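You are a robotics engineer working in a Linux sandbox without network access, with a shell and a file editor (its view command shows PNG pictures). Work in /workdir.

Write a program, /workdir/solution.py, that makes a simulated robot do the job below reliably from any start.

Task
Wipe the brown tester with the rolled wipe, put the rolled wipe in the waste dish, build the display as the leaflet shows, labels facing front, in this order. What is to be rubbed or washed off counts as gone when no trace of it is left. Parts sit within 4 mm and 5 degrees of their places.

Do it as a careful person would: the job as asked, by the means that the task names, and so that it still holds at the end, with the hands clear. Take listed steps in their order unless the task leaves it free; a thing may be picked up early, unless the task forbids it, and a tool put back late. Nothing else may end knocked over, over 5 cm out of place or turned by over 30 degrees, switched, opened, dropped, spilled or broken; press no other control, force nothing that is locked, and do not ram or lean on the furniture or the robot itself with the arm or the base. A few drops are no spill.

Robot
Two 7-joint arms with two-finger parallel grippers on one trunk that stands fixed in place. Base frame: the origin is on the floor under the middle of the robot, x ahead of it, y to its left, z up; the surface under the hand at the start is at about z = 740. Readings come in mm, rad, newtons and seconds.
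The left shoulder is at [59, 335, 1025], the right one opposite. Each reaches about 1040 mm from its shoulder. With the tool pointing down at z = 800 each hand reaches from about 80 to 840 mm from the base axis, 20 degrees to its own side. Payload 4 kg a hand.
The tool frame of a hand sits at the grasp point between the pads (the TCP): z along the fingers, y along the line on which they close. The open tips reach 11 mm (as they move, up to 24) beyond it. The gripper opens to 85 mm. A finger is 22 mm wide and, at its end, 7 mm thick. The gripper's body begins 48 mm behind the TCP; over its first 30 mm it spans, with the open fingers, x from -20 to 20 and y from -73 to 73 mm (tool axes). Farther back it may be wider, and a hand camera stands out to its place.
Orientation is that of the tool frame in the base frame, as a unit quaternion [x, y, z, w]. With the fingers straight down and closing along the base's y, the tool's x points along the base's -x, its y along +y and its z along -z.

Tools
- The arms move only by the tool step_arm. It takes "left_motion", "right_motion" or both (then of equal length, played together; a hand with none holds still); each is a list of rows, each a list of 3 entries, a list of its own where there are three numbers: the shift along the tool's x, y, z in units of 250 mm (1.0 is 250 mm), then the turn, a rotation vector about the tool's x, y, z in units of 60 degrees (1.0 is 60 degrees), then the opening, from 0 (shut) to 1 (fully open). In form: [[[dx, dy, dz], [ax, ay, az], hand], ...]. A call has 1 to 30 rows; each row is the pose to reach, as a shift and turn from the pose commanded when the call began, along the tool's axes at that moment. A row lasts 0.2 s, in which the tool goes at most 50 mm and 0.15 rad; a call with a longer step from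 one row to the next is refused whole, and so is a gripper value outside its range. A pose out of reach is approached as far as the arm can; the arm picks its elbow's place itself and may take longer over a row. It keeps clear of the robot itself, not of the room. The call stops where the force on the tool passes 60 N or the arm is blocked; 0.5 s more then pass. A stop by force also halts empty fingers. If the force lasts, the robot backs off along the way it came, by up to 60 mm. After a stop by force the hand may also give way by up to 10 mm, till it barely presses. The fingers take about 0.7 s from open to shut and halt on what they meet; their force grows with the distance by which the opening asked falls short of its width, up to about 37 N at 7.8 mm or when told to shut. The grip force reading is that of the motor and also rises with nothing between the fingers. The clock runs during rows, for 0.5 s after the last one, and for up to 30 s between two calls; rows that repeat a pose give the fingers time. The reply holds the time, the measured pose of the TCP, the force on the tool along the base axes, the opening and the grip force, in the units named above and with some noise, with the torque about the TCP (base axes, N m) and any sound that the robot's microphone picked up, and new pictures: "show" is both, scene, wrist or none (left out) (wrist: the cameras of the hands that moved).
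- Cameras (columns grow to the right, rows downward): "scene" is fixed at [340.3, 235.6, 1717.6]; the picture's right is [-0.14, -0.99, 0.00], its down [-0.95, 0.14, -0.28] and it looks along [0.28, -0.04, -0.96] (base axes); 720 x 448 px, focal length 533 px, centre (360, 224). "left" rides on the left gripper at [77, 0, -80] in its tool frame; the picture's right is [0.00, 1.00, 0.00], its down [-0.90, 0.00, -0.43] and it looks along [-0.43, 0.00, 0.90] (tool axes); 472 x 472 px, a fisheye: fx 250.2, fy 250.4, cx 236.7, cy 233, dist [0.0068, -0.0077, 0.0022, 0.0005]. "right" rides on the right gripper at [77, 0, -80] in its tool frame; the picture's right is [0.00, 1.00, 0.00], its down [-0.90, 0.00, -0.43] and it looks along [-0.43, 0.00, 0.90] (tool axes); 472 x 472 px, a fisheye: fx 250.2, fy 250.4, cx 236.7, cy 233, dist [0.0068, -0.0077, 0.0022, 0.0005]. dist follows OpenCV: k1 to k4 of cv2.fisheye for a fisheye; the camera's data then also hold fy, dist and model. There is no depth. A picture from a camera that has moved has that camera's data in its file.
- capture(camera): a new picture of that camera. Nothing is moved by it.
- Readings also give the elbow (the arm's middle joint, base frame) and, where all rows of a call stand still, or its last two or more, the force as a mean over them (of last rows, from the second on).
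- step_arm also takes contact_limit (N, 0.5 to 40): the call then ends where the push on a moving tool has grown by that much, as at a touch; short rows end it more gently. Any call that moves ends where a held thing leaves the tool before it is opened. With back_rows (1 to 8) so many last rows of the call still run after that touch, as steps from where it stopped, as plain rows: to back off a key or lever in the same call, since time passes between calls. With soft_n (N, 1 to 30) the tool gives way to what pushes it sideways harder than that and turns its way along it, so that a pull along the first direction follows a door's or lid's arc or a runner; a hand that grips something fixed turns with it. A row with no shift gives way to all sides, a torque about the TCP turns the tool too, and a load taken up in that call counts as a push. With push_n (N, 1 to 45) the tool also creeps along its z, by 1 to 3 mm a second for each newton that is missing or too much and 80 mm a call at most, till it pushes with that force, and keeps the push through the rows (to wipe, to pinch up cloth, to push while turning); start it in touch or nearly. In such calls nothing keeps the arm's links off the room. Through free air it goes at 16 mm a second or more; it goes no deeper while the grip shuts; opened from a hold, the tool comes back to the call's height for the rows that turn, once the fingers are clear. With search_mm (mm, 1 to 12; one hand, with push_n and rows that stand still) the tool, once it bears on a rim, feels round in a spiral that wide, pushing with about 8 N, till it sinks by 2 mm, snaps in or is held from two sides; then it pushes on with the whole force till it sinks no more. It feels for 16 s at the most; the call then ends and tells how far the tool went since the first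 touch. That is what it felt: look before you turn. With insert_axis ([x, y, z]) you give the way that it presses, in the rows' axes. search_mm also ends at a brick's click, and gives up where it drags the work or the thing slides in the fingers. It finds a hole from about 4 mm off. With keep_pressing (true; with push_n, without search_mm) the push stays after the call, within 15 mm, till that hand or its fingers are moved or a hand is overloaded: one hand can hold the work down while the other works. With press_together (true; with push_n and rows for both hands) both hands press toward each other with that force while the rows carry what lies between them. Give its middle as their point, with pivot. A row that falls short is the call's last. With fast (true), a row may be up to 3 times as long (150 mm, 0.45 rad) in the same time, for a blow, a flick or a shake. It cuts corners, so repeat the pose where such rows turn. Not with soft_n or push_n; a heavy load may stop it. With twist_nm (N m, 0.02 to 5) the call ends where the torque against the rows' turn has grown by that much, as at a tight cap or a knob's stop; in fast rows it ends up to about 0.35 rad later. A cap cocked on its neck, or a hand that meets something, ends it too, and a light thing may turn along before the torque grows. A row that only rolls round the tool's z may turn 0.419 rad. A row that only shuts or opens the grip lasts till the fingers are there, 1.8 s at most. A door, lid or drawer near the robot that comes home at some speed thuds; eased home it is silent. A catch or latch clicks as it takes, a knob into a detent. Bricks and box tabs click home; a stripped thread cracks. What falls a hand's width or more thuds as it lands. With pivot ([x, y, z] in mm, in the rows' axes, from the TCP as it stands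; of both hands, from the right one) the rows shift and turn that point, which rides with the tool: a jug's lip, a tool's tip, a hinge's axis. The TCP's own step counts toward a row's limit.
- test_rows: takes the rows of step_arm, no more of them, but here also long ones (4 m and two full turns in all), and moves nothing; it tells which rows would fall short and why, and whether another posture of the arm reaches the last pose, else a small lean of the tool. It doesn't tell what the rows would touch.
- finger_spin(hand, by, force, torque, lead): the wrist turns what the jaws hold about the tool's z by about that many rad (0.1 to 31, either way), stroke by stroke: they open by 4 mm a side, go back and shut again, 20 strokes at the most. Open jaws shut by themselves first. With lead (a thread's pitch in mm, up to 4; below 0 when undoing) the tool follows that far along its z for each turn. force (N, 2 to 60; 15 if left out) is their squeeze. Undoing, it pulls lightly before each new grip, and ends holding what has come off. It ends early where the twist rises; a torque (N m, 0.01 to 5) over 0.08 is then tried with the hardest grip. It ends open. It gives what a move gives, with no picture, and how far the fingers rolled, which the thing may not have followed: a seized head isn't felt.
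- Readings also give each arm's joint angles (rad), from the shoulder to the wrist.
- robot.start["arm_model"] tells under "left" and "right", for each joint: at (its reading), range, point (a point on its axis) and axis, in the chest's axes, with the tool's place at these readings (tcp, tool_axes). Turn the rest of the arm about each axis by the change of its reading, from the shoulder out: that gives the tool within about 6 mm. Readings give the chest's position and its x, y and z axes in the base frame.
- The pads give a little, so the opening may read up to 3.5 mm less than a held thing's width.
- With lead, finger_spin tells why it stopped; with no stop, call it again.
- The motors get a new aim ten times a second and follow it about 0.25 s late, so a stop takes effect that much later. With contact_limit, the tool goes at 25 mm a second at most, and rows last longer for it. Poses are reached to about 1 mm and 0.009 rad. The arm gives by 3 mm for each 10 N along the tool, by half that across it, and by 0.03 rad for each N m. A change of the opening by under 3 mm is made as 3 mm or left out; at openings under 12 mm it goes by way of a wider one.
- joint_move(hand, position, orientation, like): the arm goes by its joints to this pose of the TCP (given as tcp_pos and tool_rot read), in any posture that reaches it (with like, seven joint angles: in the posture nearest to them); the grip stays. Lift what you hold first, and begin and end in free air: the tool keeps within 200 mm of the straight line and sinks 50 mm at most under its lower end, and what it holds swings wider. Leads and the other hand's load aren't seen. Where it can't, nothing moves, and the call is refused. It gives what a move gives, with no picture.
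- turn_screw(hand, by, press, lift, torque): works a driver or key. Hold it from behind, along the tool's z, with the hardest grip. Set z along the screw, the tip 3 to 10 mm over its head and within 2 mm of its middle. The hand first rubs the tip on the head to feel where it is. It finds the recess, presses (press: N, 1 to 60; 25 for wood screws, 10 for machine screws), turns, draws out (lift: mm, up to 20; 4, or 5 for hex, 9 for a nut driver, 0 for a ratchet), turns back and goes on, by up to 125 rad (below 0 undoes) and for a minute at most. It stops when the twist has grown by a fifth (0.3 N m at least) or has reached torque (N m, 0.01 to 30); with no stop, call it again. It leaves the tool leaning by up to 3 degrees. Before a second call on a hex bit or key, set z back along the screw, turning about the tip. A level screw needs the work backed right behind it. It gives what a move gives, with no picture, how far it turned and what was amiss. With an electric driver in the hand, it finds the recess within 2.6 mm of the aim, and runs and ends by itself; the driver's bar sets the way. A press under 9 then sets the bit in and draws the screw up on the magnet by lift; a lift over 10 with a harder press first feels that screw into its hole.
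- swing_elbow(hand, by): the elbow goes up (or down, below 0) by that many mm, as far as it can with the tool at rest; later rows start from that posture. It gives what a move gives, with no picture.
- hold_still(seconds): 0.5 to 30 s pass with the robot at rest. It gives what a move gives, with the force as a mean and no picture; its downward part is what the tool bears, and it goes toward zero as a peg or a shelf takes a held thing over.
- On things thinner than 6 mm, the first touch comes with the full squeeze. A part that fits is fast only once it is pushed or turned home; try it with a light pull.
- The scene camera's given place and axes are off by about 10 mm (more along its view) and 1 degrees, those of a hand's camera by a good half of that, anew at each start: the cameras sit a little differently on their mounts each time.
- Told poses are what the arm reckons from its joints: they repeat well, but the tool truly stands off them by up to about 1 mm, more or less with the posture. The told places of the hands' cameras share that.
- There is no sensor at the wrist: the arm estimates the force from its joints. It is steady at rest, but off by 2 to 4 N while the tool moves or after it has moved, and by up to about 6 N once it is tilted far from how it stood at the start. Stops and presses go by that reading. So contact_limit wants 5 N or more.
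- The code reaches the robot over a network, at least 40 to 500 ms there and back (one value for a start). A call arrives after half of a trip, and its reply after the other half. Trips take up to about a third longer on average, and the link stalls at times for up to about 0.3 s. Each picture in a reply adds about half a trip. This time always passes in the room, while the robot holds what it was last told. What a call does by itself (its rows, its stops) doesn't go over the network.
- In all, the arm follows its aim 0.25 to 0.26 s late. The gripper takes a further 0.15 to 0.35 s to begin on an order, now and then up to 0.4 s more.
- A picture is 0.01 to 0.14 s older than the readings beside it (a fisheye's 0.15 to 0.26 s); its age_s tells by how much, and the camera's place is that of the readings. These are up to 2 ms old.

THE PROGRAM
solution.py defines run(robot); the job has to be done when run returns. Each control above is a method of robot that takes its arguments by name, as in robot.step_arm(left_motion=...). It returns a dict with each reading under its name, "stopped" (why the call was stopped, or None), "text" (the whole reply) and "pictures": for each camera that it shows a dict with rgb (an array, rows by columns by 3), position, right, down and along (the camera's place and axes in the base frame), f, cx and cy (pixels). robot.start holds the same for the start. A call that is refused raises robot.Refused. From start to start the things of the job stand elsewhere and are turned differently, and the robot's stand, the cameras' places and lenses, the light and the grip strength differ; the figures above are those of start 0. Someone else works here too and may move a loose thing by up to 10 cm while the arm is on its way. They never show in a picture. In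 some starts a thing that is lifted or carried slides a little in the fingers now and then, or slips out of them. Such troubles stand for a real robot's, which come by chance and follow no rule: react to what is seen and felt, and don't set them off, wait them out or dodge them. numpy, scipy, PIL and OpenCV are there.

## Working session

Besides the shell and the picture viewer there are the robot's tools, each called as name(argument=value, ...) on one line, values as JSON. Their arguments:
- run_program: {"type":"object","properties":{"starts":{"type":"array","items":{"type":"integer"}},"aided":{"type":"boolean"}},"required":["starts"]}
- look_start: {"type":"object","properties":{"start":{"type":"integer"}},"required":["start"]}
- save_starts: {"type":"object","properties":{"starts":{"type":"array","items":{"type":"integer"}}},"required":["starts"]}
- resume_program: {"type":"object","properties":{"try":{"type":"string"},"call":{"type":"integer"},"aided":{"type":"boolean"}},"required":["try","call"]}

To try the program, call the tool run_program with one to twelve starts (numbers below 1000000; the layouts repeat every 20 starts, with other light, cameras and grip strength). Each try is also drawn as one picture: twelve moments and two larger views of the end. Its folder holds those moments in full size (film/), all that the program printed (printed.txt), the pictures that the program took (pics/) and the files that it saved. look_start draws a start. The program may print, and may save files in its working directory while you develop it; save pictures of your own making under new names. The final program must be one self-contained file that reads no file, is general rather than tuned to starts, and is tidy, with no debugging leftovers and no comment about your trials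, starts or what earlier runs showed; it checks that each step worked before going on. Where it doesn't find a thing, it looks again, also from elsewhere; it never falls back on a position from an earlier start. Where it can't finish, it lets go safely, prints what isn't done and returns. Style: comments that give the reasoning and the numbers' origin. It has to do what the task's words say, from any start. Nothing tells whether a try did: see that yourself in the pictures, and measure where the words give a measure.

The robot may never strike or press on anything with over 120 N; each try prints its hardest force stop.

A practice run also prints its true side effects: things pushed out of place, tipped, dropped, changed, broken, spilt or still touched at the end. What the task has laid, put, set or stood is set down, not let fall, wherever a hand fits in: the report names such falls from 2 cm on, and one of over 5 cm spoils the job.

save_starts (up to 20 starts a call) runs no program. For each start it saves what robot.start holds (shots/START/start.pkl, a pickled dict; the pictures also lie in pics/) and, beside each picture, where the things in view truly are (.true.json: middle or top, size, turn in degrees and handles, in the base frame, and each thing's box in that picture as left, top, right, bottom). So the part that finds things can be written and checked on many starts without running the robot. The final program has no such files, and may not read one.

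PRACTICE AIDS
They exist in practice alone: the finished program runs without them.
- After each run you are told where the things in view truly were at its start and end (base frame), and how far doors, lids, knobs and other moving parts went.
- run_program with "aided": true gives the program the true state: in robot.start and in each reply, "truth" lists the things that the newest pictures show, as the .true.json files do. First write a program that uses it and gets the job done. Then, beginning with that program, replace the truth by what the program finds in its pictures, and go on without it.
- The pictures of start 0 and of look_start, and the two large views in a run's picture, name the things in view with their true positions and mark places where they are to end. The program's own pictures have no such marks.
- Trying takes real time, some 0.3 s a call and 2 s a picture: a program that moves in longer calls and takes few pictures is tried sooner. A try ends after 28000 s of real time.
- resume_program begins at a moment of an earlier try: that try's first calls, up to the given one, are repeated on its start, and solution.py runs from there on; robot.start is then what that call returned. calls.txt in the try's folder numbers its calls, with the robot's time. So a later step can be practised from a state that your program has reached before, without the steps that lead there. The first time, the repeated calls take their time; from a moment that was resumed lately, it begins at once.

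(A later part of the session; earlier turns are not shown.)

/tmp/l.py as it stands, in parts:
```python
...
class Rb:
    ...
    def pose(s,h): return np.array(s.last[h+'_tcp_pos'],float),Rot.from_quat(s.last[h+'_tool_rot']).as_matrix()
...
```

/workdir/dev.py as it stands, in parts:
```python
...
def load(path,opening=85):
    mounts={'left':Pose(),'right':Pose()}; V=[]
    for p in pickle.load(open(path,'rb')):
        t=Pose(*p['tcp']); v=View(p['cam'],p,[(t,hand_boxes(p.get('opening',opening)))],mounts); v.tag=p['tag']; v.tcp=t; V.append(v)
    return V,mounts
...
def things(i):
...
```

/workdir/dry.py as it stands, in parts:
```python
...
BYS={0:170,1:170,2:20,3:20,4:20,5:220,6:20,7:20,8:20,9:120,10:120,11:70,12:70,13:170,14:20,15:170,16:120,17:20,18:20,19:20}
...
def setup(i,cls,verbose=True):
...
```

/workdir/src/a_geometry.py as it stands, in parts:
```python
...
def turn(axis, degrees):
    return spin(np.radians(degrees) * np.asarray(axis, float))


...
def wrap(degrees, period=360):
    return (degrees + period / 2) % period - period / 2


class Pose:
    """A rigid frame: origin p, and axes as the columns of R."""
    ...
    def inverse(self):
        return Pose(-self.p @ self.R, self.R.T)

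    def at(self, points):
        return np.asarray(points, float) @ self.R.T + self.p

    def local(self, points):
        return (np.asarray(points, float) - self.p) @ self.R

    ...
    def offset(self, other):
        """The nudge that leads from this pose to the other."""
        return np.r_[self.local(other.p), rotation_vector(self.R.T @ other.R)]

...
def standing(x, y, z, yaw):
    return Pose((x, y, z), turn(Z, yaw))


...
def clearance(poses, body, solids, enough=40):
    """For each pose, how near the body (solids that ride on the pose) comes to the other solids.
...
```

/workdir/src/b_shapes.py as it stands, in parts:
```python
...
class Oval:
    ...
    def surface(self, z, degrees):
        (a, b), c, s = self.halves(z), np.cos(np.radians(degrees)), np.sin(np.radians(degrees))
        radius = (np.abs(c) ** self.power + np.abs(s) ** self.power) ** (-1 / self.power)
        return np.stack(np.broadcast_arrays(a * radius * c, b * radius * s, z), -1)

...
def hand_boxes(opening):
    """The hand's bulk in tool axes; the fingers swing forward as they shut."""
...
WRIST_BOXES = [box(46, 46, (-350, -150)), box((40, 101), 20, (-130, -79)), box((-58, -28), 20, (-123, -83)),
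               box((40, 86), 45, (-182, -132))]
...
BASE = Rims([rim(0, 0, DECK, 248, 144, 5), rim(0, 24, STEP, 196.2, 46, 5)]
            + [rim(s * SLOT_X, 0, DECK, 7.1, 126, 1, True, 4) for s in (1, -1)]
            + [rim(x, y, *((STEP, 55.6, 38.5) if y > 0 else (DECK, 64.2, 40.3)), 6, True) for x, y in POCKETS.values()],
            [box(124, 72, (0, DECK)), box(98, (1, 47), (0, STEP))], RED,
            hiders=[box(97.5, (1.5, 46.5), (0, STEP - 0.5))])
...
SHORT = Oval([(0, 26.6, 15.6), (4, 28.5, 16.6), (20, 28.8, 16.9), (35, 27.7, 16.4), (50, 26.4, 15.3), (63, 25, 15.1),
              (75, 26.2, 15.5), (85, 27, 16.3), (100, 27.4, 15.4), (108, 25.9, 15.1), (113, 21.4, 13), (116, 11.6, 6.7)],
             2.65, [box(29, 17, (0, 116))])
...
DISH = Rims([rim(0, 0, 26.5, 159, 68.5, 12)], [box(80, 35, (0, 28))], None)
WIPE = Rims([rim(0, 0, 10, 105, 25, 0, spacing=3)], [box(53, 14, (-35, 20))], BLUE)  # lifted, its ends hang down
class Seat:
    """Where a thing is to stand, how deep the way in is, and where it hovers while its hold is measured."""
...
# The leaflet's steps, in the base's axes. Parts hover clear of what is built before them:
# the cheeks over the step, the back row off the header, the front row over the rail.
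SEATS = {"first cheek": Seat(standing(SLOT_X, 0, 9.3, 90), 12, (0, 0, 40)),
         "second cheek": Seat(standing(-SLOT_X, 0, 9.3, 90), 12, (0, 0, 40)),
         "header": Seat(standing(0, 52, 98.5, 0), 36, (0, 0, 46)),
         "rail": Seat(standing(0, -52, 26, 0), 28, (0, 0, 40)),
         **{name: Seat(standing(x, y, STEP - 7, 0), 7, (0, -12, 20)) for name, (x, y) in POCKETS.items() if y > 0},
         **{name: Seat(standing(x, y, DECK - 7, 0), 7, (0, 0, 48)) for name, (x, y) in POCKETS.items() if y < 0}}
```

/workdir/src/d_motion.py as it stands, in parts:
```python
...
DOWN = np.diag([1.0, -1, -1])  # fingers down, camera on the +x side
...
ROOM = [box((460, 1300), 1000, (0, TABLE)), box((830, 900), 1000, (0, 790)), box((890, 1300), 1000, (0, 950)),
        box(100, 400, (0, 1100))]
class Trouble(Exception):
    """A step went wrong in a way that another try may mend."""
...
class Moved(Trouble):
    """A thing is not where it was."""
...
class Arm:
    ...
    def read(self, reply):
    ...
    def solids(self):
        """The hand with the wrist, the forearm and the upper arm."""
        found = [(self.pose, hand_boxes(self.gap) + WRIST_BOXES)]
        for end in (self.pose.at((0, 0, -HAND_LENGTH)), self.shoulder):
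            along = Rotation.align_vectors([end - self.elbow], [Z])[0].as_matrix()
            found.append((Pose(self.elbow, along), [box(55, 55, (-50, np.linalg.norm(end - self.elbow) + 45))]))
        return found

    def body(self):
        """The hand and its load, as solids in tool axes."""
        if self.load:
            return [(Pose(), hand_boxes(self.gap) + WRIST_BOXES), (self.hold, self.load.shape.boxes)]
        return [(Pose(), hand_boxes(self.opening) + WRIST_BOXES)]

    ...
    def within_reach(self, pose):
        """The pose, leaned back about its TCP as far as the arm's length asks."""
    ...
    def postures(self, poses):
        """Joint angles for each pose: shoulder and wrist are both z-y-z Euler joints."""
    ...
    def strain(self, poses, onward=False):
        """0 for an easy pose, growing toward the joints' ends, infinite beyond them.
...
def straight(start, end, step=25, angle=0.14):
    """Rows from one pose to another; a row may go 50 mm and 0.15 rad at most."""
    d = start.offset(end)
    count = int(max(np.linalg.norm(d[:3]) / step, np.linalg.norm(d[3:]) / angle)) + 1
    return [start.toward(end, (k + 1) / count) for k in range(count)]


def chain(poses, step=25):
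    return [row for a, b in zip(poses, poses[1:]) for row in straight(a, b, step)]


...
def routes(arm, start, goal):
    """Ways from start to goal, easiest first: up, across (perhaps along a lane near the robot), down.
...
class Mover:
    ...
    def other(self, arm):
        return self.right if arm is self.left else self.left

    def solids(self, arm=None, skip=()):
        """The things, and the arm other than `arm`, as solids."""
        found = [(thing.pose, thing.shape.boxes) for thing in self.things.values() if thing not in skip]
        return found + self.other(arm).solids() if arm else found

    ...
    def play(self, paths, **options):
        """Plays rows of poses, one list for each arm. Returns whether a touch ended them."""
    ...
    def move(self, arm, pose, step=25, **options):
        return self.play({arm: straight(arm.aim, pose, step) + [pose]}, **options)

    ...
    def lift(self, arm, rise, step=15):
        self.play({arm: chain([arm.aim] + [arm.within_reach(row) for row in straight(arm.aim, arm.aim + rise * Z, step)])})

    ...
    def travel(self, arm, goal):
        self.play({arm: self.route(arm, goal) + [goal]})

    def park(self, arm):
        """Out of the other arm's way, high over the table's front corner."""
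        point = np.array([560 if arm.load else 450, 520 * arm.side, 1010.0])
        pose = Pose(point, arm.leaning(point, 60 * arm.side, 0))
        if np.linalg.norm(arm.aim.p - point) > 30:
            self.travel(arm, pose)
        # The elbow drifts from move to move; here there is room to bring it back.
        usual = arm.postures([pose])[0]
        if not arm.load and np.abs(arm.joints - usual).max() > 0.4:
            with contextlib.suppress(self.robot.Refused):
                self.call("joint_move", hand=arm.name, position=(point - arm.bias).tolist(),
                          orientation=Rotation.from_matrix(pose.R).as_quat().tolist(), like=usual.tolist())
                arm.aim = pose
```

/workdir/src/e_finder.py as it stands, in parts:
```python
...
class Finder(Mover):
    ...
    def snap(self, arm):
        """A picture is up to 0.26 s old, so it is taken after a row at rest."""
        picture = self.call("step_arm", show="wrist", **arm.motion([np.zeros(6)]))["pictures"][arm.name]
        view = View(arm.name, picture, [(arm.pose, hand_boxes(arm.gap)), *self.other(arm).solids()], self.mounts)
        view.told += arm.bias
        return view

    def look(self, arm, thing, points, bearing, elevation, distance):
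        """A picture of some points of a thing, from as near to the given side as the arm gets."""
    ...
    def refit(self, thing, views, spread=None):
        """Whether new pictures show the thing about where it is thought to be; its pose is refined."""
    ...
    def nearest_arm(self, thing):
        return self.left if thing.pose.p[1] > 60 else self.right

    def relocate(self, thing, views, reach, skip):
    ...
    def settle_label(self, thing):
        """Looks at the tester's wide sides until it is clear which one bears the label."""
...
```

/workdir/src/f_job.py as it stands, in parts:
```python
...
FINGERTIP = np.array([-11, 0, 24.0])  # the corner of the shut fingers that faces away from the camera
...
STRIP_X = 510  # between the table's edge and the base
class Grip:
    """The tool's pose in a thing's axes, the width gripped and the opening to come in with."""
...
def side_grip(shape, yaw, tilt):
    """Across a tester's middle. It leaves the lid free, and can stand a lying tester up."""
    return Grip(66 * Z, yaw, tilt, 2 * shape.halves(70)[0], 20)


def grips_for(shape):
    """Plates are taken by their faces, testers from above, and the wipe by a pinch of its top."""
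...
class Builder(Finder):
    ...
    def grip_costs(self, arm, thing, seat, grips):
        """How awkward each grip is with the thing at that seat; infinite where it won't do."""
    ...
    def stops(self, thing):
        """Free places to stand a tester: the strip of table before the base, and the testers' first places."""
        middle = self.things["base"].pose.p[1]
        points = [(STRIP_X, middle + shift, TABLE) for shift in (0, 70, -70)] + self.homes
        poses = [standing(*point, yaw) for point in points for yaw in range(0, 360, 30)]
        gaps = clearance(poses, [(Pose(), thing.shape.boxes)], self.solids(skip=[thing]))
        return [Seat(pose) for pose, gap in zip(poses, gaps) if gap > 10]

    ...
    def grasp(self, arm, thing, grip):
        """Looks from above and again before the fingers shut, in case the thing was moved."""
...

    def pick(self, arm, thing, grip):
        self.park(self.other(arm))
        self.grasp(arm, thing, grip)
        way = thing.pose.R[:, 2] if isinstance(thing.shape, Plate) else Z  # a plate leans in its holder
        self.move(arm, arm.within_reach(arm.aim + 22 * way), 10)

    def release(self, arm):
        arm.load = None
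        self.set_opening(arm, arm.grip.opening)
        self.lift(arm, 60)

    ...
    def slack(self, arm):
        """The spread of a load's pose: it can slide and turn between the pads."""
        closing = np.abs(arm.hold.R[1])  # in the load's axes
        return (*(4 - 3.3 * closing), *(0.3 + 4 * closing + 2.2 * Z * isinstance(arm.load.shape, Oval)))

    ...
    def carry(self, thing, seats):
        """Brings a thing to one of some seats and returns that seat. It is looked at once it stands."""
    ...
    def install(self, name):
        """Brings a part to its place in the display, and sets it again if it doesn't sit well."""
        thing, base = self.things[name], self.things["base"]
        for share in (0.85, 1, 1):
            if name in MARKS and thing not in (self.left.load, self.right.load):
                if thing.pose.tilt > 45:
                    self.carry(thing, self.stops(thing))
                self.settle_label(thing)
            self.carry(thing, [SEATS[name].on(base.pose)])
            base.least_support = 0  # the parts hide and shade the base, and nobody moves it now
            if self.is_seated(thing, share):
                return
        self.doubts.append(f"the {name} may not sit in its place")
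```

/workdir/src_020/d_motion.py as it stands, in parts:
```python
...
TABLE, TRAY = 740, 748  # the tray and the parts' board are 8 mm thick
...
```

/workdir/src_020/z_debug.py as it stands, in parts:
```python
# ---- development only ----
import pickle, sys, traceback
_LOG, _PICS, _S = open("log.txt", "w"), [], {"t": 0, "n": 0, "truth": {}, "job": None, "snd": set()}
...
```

```bash
cd /workdir; cat > t32.py <<'E'
from dry import *
def why(j,arm,poses):
    out=[]
    for p in poses:
        g={n:clearance([p],arm.body(),[(t.pose,t.shape.boxes)])[0] for n,t in j.things.items() if t is not arm.load}
        g['room']=clearance([p],arm.body(),[(Pose(),j.room)])[0]; g['other']=clearance([p],arm.body(),j.other(arm).solids())[0]
        n=min(g,key=g.get); out.append('%s%d'%(n[:3],g[n]))
    return ' '.join(out)
if __name__=='__main__':
  for i in map(int,sys.argv[1:]):
    r,j=setup(i,Builder); ro=j.route
    def route(arm,goal):
        try: return ro(arm,goal)
        except NoWay:
            print('ends',why(j,arm,[arm.aim,goal]),arm.strain([arm.aim,goal]),arm.postures([arm.aim,goal]))
            for k,rows in enumerate(routes(arm,arm.aim,goal)):
                if k%14==0: print(k,int(max(r.p[2] for r in rows)),why(j,arm,rows[::2]),arm.strain(rows,True).max())
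            raise
    j.route=route
    try:
        for n in SEATS: j.install(n)
    except Trouble as e: print('  TROUBLE',e)
E
python3 t32.py 8 9 | cut -c1-250
```

```text
ends roo30 bas13 [0.18 0.26] [[ 0.11  1.11 -0.62  0.51  0.55  1.61  1.97]
 [ 0.43  1.08 -0.63  0.48  0.55  1.66 -0.7 ]]
0 942 roo30 bas32 bas15 hea0 fir0 fir0 hea0 hea0 hea0 hea7 bas13 0.26406788082660215
14 967 ora30 ora30 hea39 bro24 bro0 bro0 bro0 fir25 fir18 rai26 rai26 pin14 1.0132654603935893
28 1022 ora30 ora31 bas40 ora35 bas40 bro15 bro15 bro15 bro16 bas40 fir38 bas40 pin10 pin14 bas13 1.209363548597968
42 1142 ora30 ora32 bas40 bas40 bas40 bas40 bas40 bas40 bas40 bas40 bas40 bas40 bas40 bas40 bas40 hea3 hea9 pin11 pin14 1.0945174177090076
  TROUBLE the right arm has no free way to [637.  20. 942.]
ends roo30 bas13 [0.02 0.41] [[ 0.19  1.09 -0.63  0.6   0.65  1.37 -0.49]
 [ 0.62  1.11 -0.62  0.43  0.71  1.53 -0.86]]
0 941 roo29 hea27 hea7 fir-9 hea-13 hea9 bas13 0.40518563002364005
14 966 ora31 ora31 ora29 bro6 bro-37 bro10 bas40 rai25 rai25 fir8 rai26 pin14 bas13 0.818149498721993
28 1021 ora31 ora31 ora33 ora31 bro15 bro14 bro14 bas40 bas40 bas40 fir35 bas40 pin8 pin13 bas13 1.0148128805756167
42 1141 ora31 ora31 ora35 bas40 bas40 bas40 bas40 bas40 bas40 bas40 bas40 hea3 hea11 pin12 bas13 1.0184004871043297
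  TROUBLE the right arm has no free way to [635. 120. 942.]
```

```bash
cd /workdir; sed -i 's/7, (0, -12, 20))/7, (0, -45, 24))/; s/the back row off the header, the front row over the rail/the back row before its neighbours, the front row over the rail/' src/b_shapes.py; (python3 dry.py 0 1 2 3 4 5 6 7 8 9 > v/d1.txt 2>&1 &  python3 dry.py 10 11 12 13 14 15 16 17 18 19 > v/d2.txt 2>&1; wait); cat v/d1.txt v/d2.txt | sed 's/fir:.*rai:[^ ]*//; s/calls.*//' | cut -c1-230
```

```text
0  pin:R0>stop/0.0h145 pin:L12/0.1h89 tea:L24/1.7h112 ora:R12/0.7h112 bro:L12/0.3h117 gre:R12/0.7h87 | t 638 
1  pin:R36/1.6h142 tea:R12>stop/0.1h144 tea:L12/0.6h89 ora:R12/0.7h142 bro:L12/0.1h86 gre:R12/0.9h86 | t 625 
2  pin:R12/0.1h178 tea:R12/0.6h142 ora:R12/0.6h87 bro:R12/0.1h86 gre:R24/1.1h86 | t 584 
3  pin:R12/0.1h142 tea:R12/1.4h177 ora:R12/0.6h177 bro:R12/0.1h86 gre:R24/1.1h86 | t 584 
4  pin:R12/0.1h142 tea:R12/0.6h142 ora:R12/0.6h177 bro:R24/0.6h86 gre:R24/1.1h86 | t 592 
5  pin:L36/2.3h142 tea:L24/0.9h178 ora:L24/1.4h179 bro:L12/0.2h86 gre:L24/1.1h86 | t 606 
6  pin:R12/0.1h142 tea:R12/0.6h177 ora:R12/0.6h178 bro:R12/0.1h114 gre:R24/1.2h86 | t 580 
7  pin:R12/0.1h142 tea:R0/1.5h113 ora:R12/0.6h178 bro:L12/0.1h86 gre:R24/1.2h86 | t 617 
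8  pin:R12/0.8h179 tea:R0/1.5h143 ora:R12/0.6h177 bro:R12/0.1h86 gre:R24/1.1h86 | t 562 
9  pin:R24/0.9h142 tea:R12/1.1h178 ora:R12/0.6h142 bro:L12/0.2h86 gre:R12/0.8h86 | t 565 
10  pin:R24/0.9h142 tea:R12>stop/0.4h185 tea:L12/0.6h89 ora:R12/0.6h177 bro:L12/0.1h86 gre:R0/0.6h87 | t 617 
11  pin:R24/0.6h177 tea:R12/0.6h142 ora:R12/0.6h142 bro:R24/0.5h86 gre:R24/1.1h86 | t 581 
12  pin:R12>stop/0.1h185 pin:L12/0.1h89 tea:R12/0.6h142 ora:R12/0.6h177 bro:R12/0.1h86 gre:R24/1.1h86 | t 651 
13  pin:R0>stop/0.3h145 pin:L12/0.1h89 tea:R24/1.3h142 ora:R12/0.7h142 bro:L12/0.2h86 gre:R12/0.7h86 | t 635 
14  pin:R0>stop/0.0h185 pin:R12/0.1h88 tea:R12/0.6h142 ora:R12/0.6h87 bro:R12/0.1h86 gre:R12/1.0h86 | t 612 
15  pin:L36/1.4h178 tea:R12>stop/0.2h186 tea:L12/0.6h89 ora:R12/0.7h142 bro:L12/0.1h86 gre:R12/0.7h86 | t 630 
16  pin:R24/0.8h178 tea:R12/1.1h142 ora:R12/0.6h87 bro:L12/0.1h86 gre:R24/1.1h86 | t 589 
17  pin:R12/0.1h142 tea:R12/0.6h142 ora:R12/0.6h87 bro:R12/0.1h86 gre:R24/1.1h86 | t 573 
18  pin:R12/0.1h142 tea:R12/0.6h142 ora:R12/0.6h177 bro:R12/0.1h86 gre:R12/1.0h86 | t 573 
19  pin:R12/0.1h142 tea:R0/2.3h144 ora:R12/0.6h177 bro:R12/0.1h86 gre:R24/1.1h86 | t 567 
```

```bash
cd /workdir; cat > src/g_wipe.py <<'E'


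# ---------------------------------------------------------------------------
# Wiping. The right hand holds the brown tester, the left one the wipe.
# ---------------------------------------------------------------------------

# The tool in the axes of the spot that it rubs (z into the surface). It leans by 30 degrees,
# so that the corner of the fingertips, which the wipe covers, follows the tester's curves.
RUBBING = Pose(-turn(Y, 30) @ FINGERTIP, turn(Y, 30))
LID_GRIPS = [side_grip(SHORT, yaw, -60) for yaw in (90, 270)]  # with the camera under the hand
CAP_GRIPS = [Grip(104 * Z, yaw, 0, 53.5, 20) for yaw in (90, 270)]  # high up, to leave the sides free


class Station:
    """A place on the strip of table to wipe at. The left hand works from the side of `bearing`."""

    def __init__(self, y, bearing):
        self.upright = standing(STRIP_X, y, TABLE, bearing - 90)
        self.seats = [Seat(self.upright * standing(0, 0, 0, yaw)) for yaw in (0, 180)]
        # Leaning by 50 degrees toward the right hand, the tester offers its side to the left one.
        self.lean = self.upright.R @ turn(X, 50) @ turn(Z, -15)
        self.inward = self.lean @ turn(X, 90)
        self.waiting = self.lid(self.upright) * Pose((-190, 0, -70)) * RUBBING
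        self.watching = Pose(self.leaning(0).at((0, 0, 55)), self.inward) * Pose((-100, 0, -90))

    def lid(self, tester):
        return Pose(tester.at((0, 0, SHORT.height)), self.upright.R @ turn(Z, -90) @ DOWN)

    def leaning(self, spin):
        """The tester spun about its axis, with the edge of its foot 1 mm over the table.

        Pressed on, it would swing between the fingers; the table stops that.
        """
        R = self.lean @ turn(Z, spin)
        return Pose(self.upright.p + (1 - (SHORT.skin @ R[2]).min()) * Z, R)

    def spot(self, tester, z, depth=0):
        """The place on the tester's side, at height z, that is nearest to the left hand."""
        inward = self.inward[:, 2]
        radius = (SHORT.surface(max(z, 4), np.arange(0, 360, 5)) @ (inward @ tester.R)).max()
        return Pose(tester.at((0, 0, z)) + (depth - radius) * inward, self.inward)


class Wiper(Builder):
    """Wipes the brown tester's lid and its four sides, and throws the wipe away."""

    station = None

    def station_cost(self, station):
        brown = self.things["brown"]
        sides = [station.leaning(spin) for spin in (0, 90, 180, 270)]
        work = {self.right: [station.upright * LID_GRIPS[1].pose, *(side * CAP_GRIPS[0].pose for side in sides)],
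                self.left: [station.waiting, station.watching, station.lid(station.upright) * RUBBING,
                            *(station.spot(sides[0], z) * RUBBING for z in (0, 95))]}
        solids = self.solids(skip=[brown, self.left.load])
        gaps = [clearance(poses, [(Pose(), hand_boxes(60) + WRIST_BOXES)], solids).min() for poses in work.values()]
        gaps.append(clearance(sides, [(Pose(), SHORT.boxes)], solids).min() + 15)
        return sum(np.minimum(arm.strain(poses), 9).sum() for arm, poses in work.items()) + (40 - min(gaps)) ** 2 / 100

    def stand_at_station(self):
        """Brings the brown tester to a station unless it stands at one."""
        brown = self.things["brown"]
        if self.station and brown not in (self.left.load, self.right.load):
            if any((np.abs(seat.pose.offset(brown.pose)) < (6, 6, 3, 0.1, 0.1, 0.15)).all() for seat in self.station.seats):
                return
        middle = self.things["base"].pose.p[1]
        stations = [Station(middle + shift, bearing) for shift in range(-90, 91, 30) for bearing in (58, 68, 78)]
        self.station = min((station for station in stations if station.upright.p[1] < 200), key=self.station_cost)
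        if brown.pose.tilt < 45 and brown not in (self.left.load, self.right.load):
            self.settle_label(brown)
        self.carry(brown, self.station.seats)

    def best_grip(self, arm, thing, grips):
        costs = self.grip_costs(arm, thing, Seat(thing.pose), grips)
        if np.isinf(costs.min()):
            raise Trouble(f"the {arm.name} hand can't get at the {thing.name}")
        return grips[costs.argmin()]

    def take_wipe(self):
        wipe = self.things["wipe"]
        if not self.left.load:
            self.pick(self.left, wipe, self.best_grip(self.left, wipe, grips_for(WIPE)), 60)

    def hold_tester(self, grips):
        """With the wipe in the left hand, the right one takes hold of the tester at its station."""
        self.stand_at_station()
        self.take_wipe()
        self.travel(self.left, self.station.waiting)
        self.grasp(self.right, self.things["brown"], self.best_grip(self.right, self.things["brown"], grips))

    def touch(self, spot):
        """How deep under a spot the fingertips are when the wipe bears on the tester."""
        for _ in range(2):
            self.move(self.left, spot * Pose(-10 * Z) * RUBBING, 15)
            touched = self.move(self.left, spot * Pose(7 * Z) * RUBBING, 2, contact_limit=7)
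            depth = spot.local(self.left.pose.at(FINGERTIP))[2]
            if touched and depth > -6:
                return depth
        raise Trouble("the wipe doesn't meet the tester where it should")

    def lid_view(self):
        brown = self.things["brown"]
        grip = self.best_grip(self.right, brown, CAP_GRIPS)
        self.right.opening = grip.opening
        self.travel(self.right, self.right.within_reach(brown.pose * grip.pose + 60 * Z))
        return self.snap(self.right)

    def wipe_lid(self):
        left, brown = self.left, self.things["brown"]
        self.stand_at_station()
        if not left.load:
            self.park(left)
            self.lid_view()
        self.hold_tester(LID_GRIPS)
        lid = self.station.lid(brown.pose)
        self.travel(left, lid * Pose(-55 * Z) * RUBBING)
        depth = self.touch(lid) + 0.5
        # The arm lags by a row, so each end of a stroke is given twice.
        self.play({left: [lid * Pose((0, y, depth)) * RUBBING for y in (20, 20, -20, -20) * 6]})
        self.move(left, lid * Pose(-55 * Z) * RUBBING)
        self.travel(left, self.station.waiting)
        self.release(self.right)
        self.lid_view()

    def watch(self):
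        """A picture of the side that is up; it also tells how the tester now sits in the fingers."""
        brown = self.things["brown"]
        view = self.snap(self.left)
        brown.views = []
        if not self.refit(brown, [view, self.snap(self.right)], self.slack(self.right)):
            brown.least_support *= 0.8
            raise Trouble("the brown tester is not seen well in the fingers")
        self.right.hold = self.right.pose.inverse() * brown.pose
        return view

    def rub_side(self, spin, press):
        """Strokes along one side, `press` mm deeper than the first touch."""
        left, right, station = self.left, self.right, self.station
        tester, narrow = station.leaning(spin), abs(wrap(spin, 180)) > 45
        holder = tester * right.hold.inverse()
        self.play({right: straight(right.aim, holder, 8), left: straight(left.aim, station.spot(tester, 30, -35) * RUBBING)})
        depth = self.touch(station.spot(tester, 30)) + press
        top = 86 if narrow else 95  # the right hand's fingers cover the narrow sides from z = 96 on
        self.play({left: [station.spot(tester, z, depth) * RUBBING for z in (0, 0, 32, 64, top, top, 64, 32) * 6]})
        if narrow:
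            # Under the fingers there is no room for a stroke, so the tester is rolled under the wipe.
            self.move(left, station.spot(tester, top, depth) * RUBBING)
            roll = np.degrees(right.joints[6])
            angles = np.clip(np.array((15, 30, 10, -10, -30, -15, 0) * 4), roll - 170, roll + 170)
            holders = [holder * Pose(R=turn(Z, angle)) + 2 * Z for angle in angles]
            self.play({right: [holder + 2 * Z] + holders,
                       left: [station.spot(pose * right.hold, top, depth) * RUBBING for pose in [holder + 2 * Z] + holders]})
        self.play({left: chain([left.aim, station.spot(tester, 50, -35) * RUBBING, station.watching])})

    def wipe_sides(self):
        left, right = self.arms
        self.hold_tester(CAP_GRIPS)
        self.lift(right, 25)
        # The sides are taken in the order in which the last joint meets them.
        roll = np.degrees(right.postures([self.station.leaning(0) * right.hold.inverse()])[0, 6])
        for angle in sorted(wrap(roll + 90 * np.arange(4))):
            spin = np.clip(angle, -160, 160) - roll
            self.travel(right, (self.station.leaning(spin) + 25 * Z) * right.hold.inverse())
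            self.travel(left, self.station.watching)
            self.watch()
            self.rub_side(spin, 1)
            self.lift(right, 25)
            self.watch()

    def discard_wipe(self):
        left, dish = self.left, self.things["dish"]
        self.take_wipe()
        rim_points = dish.pose.at(DISH.edges[0])
        if not self.refit(dish, [self.look(left, dish, rim_points, 180, 65, 300)]):
            raise Moved(dish)
        seats = [Seat(dish.pose * standing(0, 0, 5, yaw), hover=(0, 0, 80)) for yaw in (0, 180)]
        tool = min(seats, key=lambda seat: self.grip_costs(left, dish, seat, [left.grip])[0]).pose * left.grip.pose
        self.travel(left, tool + 80 * Z)
        self.move(left, tool, 20)
        self.release(left)
        self.look(left, dish, rim_points, 180, 70, 230)

    def put_aside(self):
        """The clean tester waits on the tray, with its label to the front."""
        brown, front = self.things["brown"], self.things["base"].pose.yaw
        if self.right.load:
            self.carry(brown, [min(self.stops(brown), key=lambda stop: abs(wrap(stop.pose.yaw - front)) / 60
                                   + 2 * (stop.pose.p[2] == TABLE)
                                   + self.grip_costs(self.right, brown, stop, [self.right.grip])[0])])
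E
python3 - <<'E'
p='/workdir/src/f_job.py'; s=open(p).read()
s=s.replace("def pick(self, arm, thing, grip):","def pick(self, arm, thing, grip, rise=22):").replace("arm.aim + 22 * way), 10)","arm.aim + rise * way), rise / 2.5)")
s=s.replace("base.least_support = 0  # the parts hide and shade the base, and nobody moves it now","base.least_support = 0  # from now on the parts hide and shade too much of it to tell that it has moved")
open(p,'w').write(s)
p='/workdir/src/e_finder.py'; s=open(p).read()
s=s.replace('''        return self.left if thing.pose.p[1] > 60 else self.right
''','''        """The arm to look with: an empty one, if there is one."""
        return min(self.arms, key=lambda arm: (bool(arm.load), -arm.side * (thing.pose.p[1] - 60)))
''')
open(p,'w').write(s)
p='/workdir/src/d_motion.py'; s=open(p).read()
s=s.replace('''        """Out of the other arm's way, high over the table's front corner."""
''','''        """Out of the other arm's way, high over the table's front corner. Only the wipe is taken along."""
        if arm.load and arm.load.shape is not WIPE:
            return
''')
open(p,'w').write(s)
E
cat > dryw.py <<'E'
from dry import *
from t32 import why
for i in map(int,sys.argv[1:]):
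    t=time.time(); r,j=setup(i,Wiper); ro=j.route
    def route(arm,goal):
        try: return ro(arm,goal)
        except NoWay:
            print('  noway',arm.name,[f.name for f in __import__('traceback').extract_stack()[-5:-1]],why(j,arm,[arm.aim,goal]),arm.strain([arm.aim,goal])); raise
    j.route=route; bg=j.best_grip
    def best(arm,thing,grips):
        g=bg(arm,thing,grips)
        if grips is not CAP_GRIPS: j.log.append('%s%d/%.1f'%(thing.name[:2],180-g.pose.tilt,j.grip_costs(arm,thing,Seat(thing.pose),[g])[0]))
        return g
    j.best_grip=best; rs=j.rub_side
    def rub(spin,press): j.log.append('%s%d'%('n' if abs(wrap(spin,180))>45 else 'w',np.degrees(j.right.joints[6]))); rs(spin,press)
    j.rub_side=rub
    try:
        j.wipe_lid(); j.log.append('[y%d b%d c%.1f]'%(j.station.upright.p[1]-BYS[i],j.station.upright.yaw+90,j.station_cost(j.station))); j.wipe_sides(); j.discard_wipe(); j.put_aside(); b=j.things['brown'].pose; j.log.append('z%d y%d'%(b.p[2],b.yaw))
    except Trouble as e: print('  TROUBLE',e)
    print(i,' '.join(j.log),'| t %d cloth %d cpu %d'%(r.st['time'],r.cloth,time.time()-t))
E
python3 dryw.py 0 5 2 2>&1 | tail -20 | cut -c1-220
```

```text
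  noway right ['<module>', 'wipe_sides', 'travel'] bas11 roo21 [0.   0.56]
  TROUBLE the right arm has no free way to [492.  -7. 861.]
0 bro:L0/0.0h55 wi41/1.3 br59/1.6 [y-90 b78 c13.7] | t 237 cloth 63 cpu 2
  noway right ['<module>', 'wipe_sides', 'travel'] bas11 roo21 [0.   0.58]
  TROUBLE the right arm has no free way to [492.  43. 861.]
5 bro:R0/0.0h55 wi41/0.7 br59/1.6 [y-90 b78 c13.9] | t 222 cloth 64 cpu 2
  noway right ['<module>', 'wipe_sides', 'travel'] bas11 roo21 [0.   0.56]
  TROUBLE the right arm has no free way to [492.  -7. 861.]
2 bro:R0/0.0h55 wi41/0.7 br59/1.6 [y60 b78 c12.3] | t 231 cloth 66 cpu 2
```

```bash
cd /workdir; cat > t33.py <<'E'
from dry import *
r,j=setup(0,Wiper); np.set_printoptions(precision=2)
for y in (-30,80,190):
  for b in (58,68,78,90):
    s=Station(y,b); R,L=j.right,j.left
    print(y,b,'lid',R.postures([s.upright*LID_GRIPS[1].pose])[0,3:],'lean',R.postures([s.leaning(0)*CAP_GRIPS[0].pose])[0,3:],'L',L.strain([s.waiting,s.watching,s.lid(s.upright)*RUBBING,s.spot(s.leaning(0),0)*RUBBING,s.spot(s.leaning(0),95)*RUBBING]),L.postures([s.spot(s.leaning(0),50)*RUBBING])[0,3:])
E
python3 t33.py
```

```text
-30 58 lid [ 2.3  -2.68  0.76  0.65] lean [ 2.42 -2.82  0.51 -2.67] L [0.   0.   0.   0.03 0.06] [ 1.61 -0.29  0.54  0.37]
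-30 68 lid [ 2.18 -2.27  0.55  0.4 ] lean [ 2.26 -2.13  0.29  3.12] L [0.   0.   0.   0.24 0.26] [ 1.73 -0.36  0.34  0.3 ]
-30 78 lid [ 2.03 -1.65  0.46 -0.1 ] lean [ 2.08 -1.09  0.32  2.22] L [0.  0.  0.  inf 0.6] [ 1.84 -0.45  0.14  0.24]
-30 90 lid [ 1.84 -1.    0.58 -0.63] lean [ 1.85 -0.57  0.57  1.84] L [0.   0.   0.01  inf  inf] [ 1.95  2.72  0.11 -3.13]
80 58 lid [ 2.17 -2.96  0.8   0.65] lean [ 2.32  3.11  0.61 -2.61] L [0.   0.   0.   0.   0.02] [ 1.71 -0.28  0.63  0.53]
80 68 lid [ 2.08 -2.61  0.59  0.5 ] lean [ 2.2  -2.75  0.36 -2.79] L [0.   0.   0.   0.11 0.16] [ 1.83 -0.37  0.43  0.49]
80 78 lid [ 1.95 -2.05  0.44  0.1 ] lean [ 2.04 -1.71  0.23  2.63] L [0.   0.   0.   0.4  0.45] [ 1.95 -0.56  0.24  0.53]
80 90 lid [ 1.77 -1.26  0.48 -0.55] lean [ 1.82 -0.74  0.43  1.83] L [0.   0.   0.01  inf  inf] [ 2.07 -2.23  0.07  2.01]
190 58 lid [1.95 3.1  0.73 0.68] lean [ 2.12  2.82  0.6  -2.53] L [0. 0. 0. 0. 0.] [ 1.72 -0.21  0.77  0.65]
190 68 lid [ 1.88 -2.85  0.54  0.55] lean [ 2.04 -3.13  0.36 -2.62] L [0.   0.   0.   0.01 0.04] [ 1.84 -0.29  0.59  0.6 ]
190 78 lid [ 1.78 -2.29  0.39  0.16] lean [ 1.91 -2.21  0.17  2.94] L [0.   0.   0.   0.14 0.21] [ 1.96 -0.42  0.4   0.59]
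190 90 lid [ 1.61 -1.38  0.41 -0.6 ] lean [ 1.7  -0.8   0.34  1.72] L [0.   0.   0.   0.5  0.59] [ 2.09 -0.82  0.18  0.82]
```

```bash
cd /workdir; for s in 0 40 100; do head -c 900 runs/014_start$s/printed.txt; echo; done; grep -n "def down" -A4 lib0.py
```

```text
54.8
wipe 4.0
top 54.8 [0.504, 1.023, -0.695, 1.0, 0.604, 1.295, -0.311]
[1.154, 0.66, 0.567, 2.229, 0.485, -0.642, -0.866]
rows 266
rub time 63.800000000000004 3.5 54.5 [1.587, 1.592, 1.84, 2.243, 0.859, -1.623, 2.634]
cloth time 92.69999999999999

54.9
wipe 3.8
side 51.4
lid [1.8, -1.8, 1.4] [-2.6, 0.5, 2.8] 3.5
top 54.9 [0.51, 1.019, -0.675, 0.998, 0.585, 1.29, -0.304]
[1.171, 0.663, 0.592, 2.231, 0.503, -0.651, -0.887]
rows 174
rub time 40.599999999999994 3.5 54.9 [1.574, 1.635, 1.881, 2.243, 0.841, -1.67, 2.594]
cloth time 96.5

54.9
! right stopped in row 4 (right hand): the held thing left the tool; the commanded pose is now the measured 
wipe 3.9
side 0.0
lid [2.5, 1.7, 1.4] [-1.0, -1.0, -0.1] 3.6
top 0.0 [0.513, 1.016, -0.667, 1.0, 0.583, 1.286, -0.3]
[1.157, 0.656, 0.574, 2.227, 0.499, -0.639, -0.871]
rows 174
rub time 40.499999999999986 3.6 0.0 [1.573, 1.632, 1.878, 2.243, 0.845, -1.672, 2.599]
cloth time 98.0

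3:def down(yaw=0,pitch=0):
4-    # yaw about base z; pitch>0 leans fingers forward (away from camera side)
5-    return Rot.from_euler('z',yaw,degrees=True).as_matrix()@Rot.from_euler('y',-pitch,degrees=True).as_matrix()@np.diag([-1.,1,-1])
6-class Rb:
7-    def __init__(s,robot):
```

```bash
cd /workdir; cat > t33.py <<'E'
from dry import *
r,j=setup(0,Wiper); np.set_printoptions(precision=2); R,L=j.right,j.left
base=[(j.things['base'].pose,BASE.boxes)]; hand=[(Pose(),hand_boxes(4)+WRIST_BOXES)]
def flip(q): return np.array([q[0],wrap(q[1]+np.pi,2*np.pi),-q[2],wrap(q[3]+np.pi,2*np.pi)])
for b in (45,52,60):
  for off in (-15,0,15):
    s=Station(120,b); s.lean=s.upright.R@turn(X,50)@turn(Z,off); s.inward=s.lean@turn(X,90); t=s.leaning(0)
    w=Pose(t.at((0,0,55)),s.inward)*Pose((-100,0,-90))
    P=[s.spot(t,0)*RUBBING,s.spot(s.leaning(90),0)*RUBBING,w]
    print(b,off,'gap',clearance(P,hand,base),'table',clearance(P,hand,[(Pose(),ROOM)]),'L',L.postures(P)[[0,2],3:].ravel(),'R',flip(R.postures([t*CAP_GRIPS[0].pose])[0,3:]))
E
python3 t33.py
```

```text
45 -15 gap [ 8.51 18.52 40.  ] table [19.7 35.3 40. ] L [ 1.45 -0.15  0.96  0.71  1.15  0.09  1.66  0.5 ] R [ 2.3  -0.48 -0.91  0.5 ]
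45 0 gap [ 9.   23.77 40.  ] table [18.6  36.14 40.  ] L [ 1.73 -0.45  0.64  1.06  1.53  0.01  1.26  0.58] R [ 2.3  -0.47 -0.91  0.76]
45 15 gap [11.93 23.29 40.  ] table [19.43 35.03 40.  ] L [ 1.97 -1.13  0.48  1.83  1.86 -0.14  0.87  0.78] R [ 2.3  -0.48 -0.91  1.02]
52 -15 gap [ 8.79 18.66 40.  ] table [19.7 35.3 40. ] L [ 1.56 -0.19  0.83  0.67  1.25  0.05  1.56  0.42] R [ 2.29 -0.3  -0.76  0.54]
52 0 gap [11.88 24.47 40.  ] table [18.6  36.14 40.  ] L [ 1.84 -0.59  0.5   1.13  1.64 -0.04  1.14  0.51] R [ 2.29 -0.3  -0.76  0.8 ]
52 15 gap [17.84 29.79 40.  ] table [19.43 35.03 40.  ] L [ 2.09 -1.55  0.43  2.2   1.97 -0.2   0.73  0.74] R [ 2.29 -0.3  -0.76  1.07]
60 -15 gap [ 9.24 18.94 40.  ] table [19.7 35.3 40. ] L [ 1.68 -0.25  0.68  0.63  1.37 -0.    1.43  0.34] R [ 2.24 -0.08 -0.57  0.55]
60 0 gap [13.42 25.44 40.  ] table [18.6  36.14 40.  ] L [ 1.97 -0.9   0.35  1.34  1.76 -0.08  0.99  0.44] R [ 2.24 -0.08 -0.57  0.81]
60 15 gap [19.15 31.71 40.  ] table [19.43 35.03 40.  ] L [ 2.21 -2.08  0.49  2.65  2.1  -0.3   0.55  0.72] R [ 2.24 -0.08 -0.57  1.07]
```

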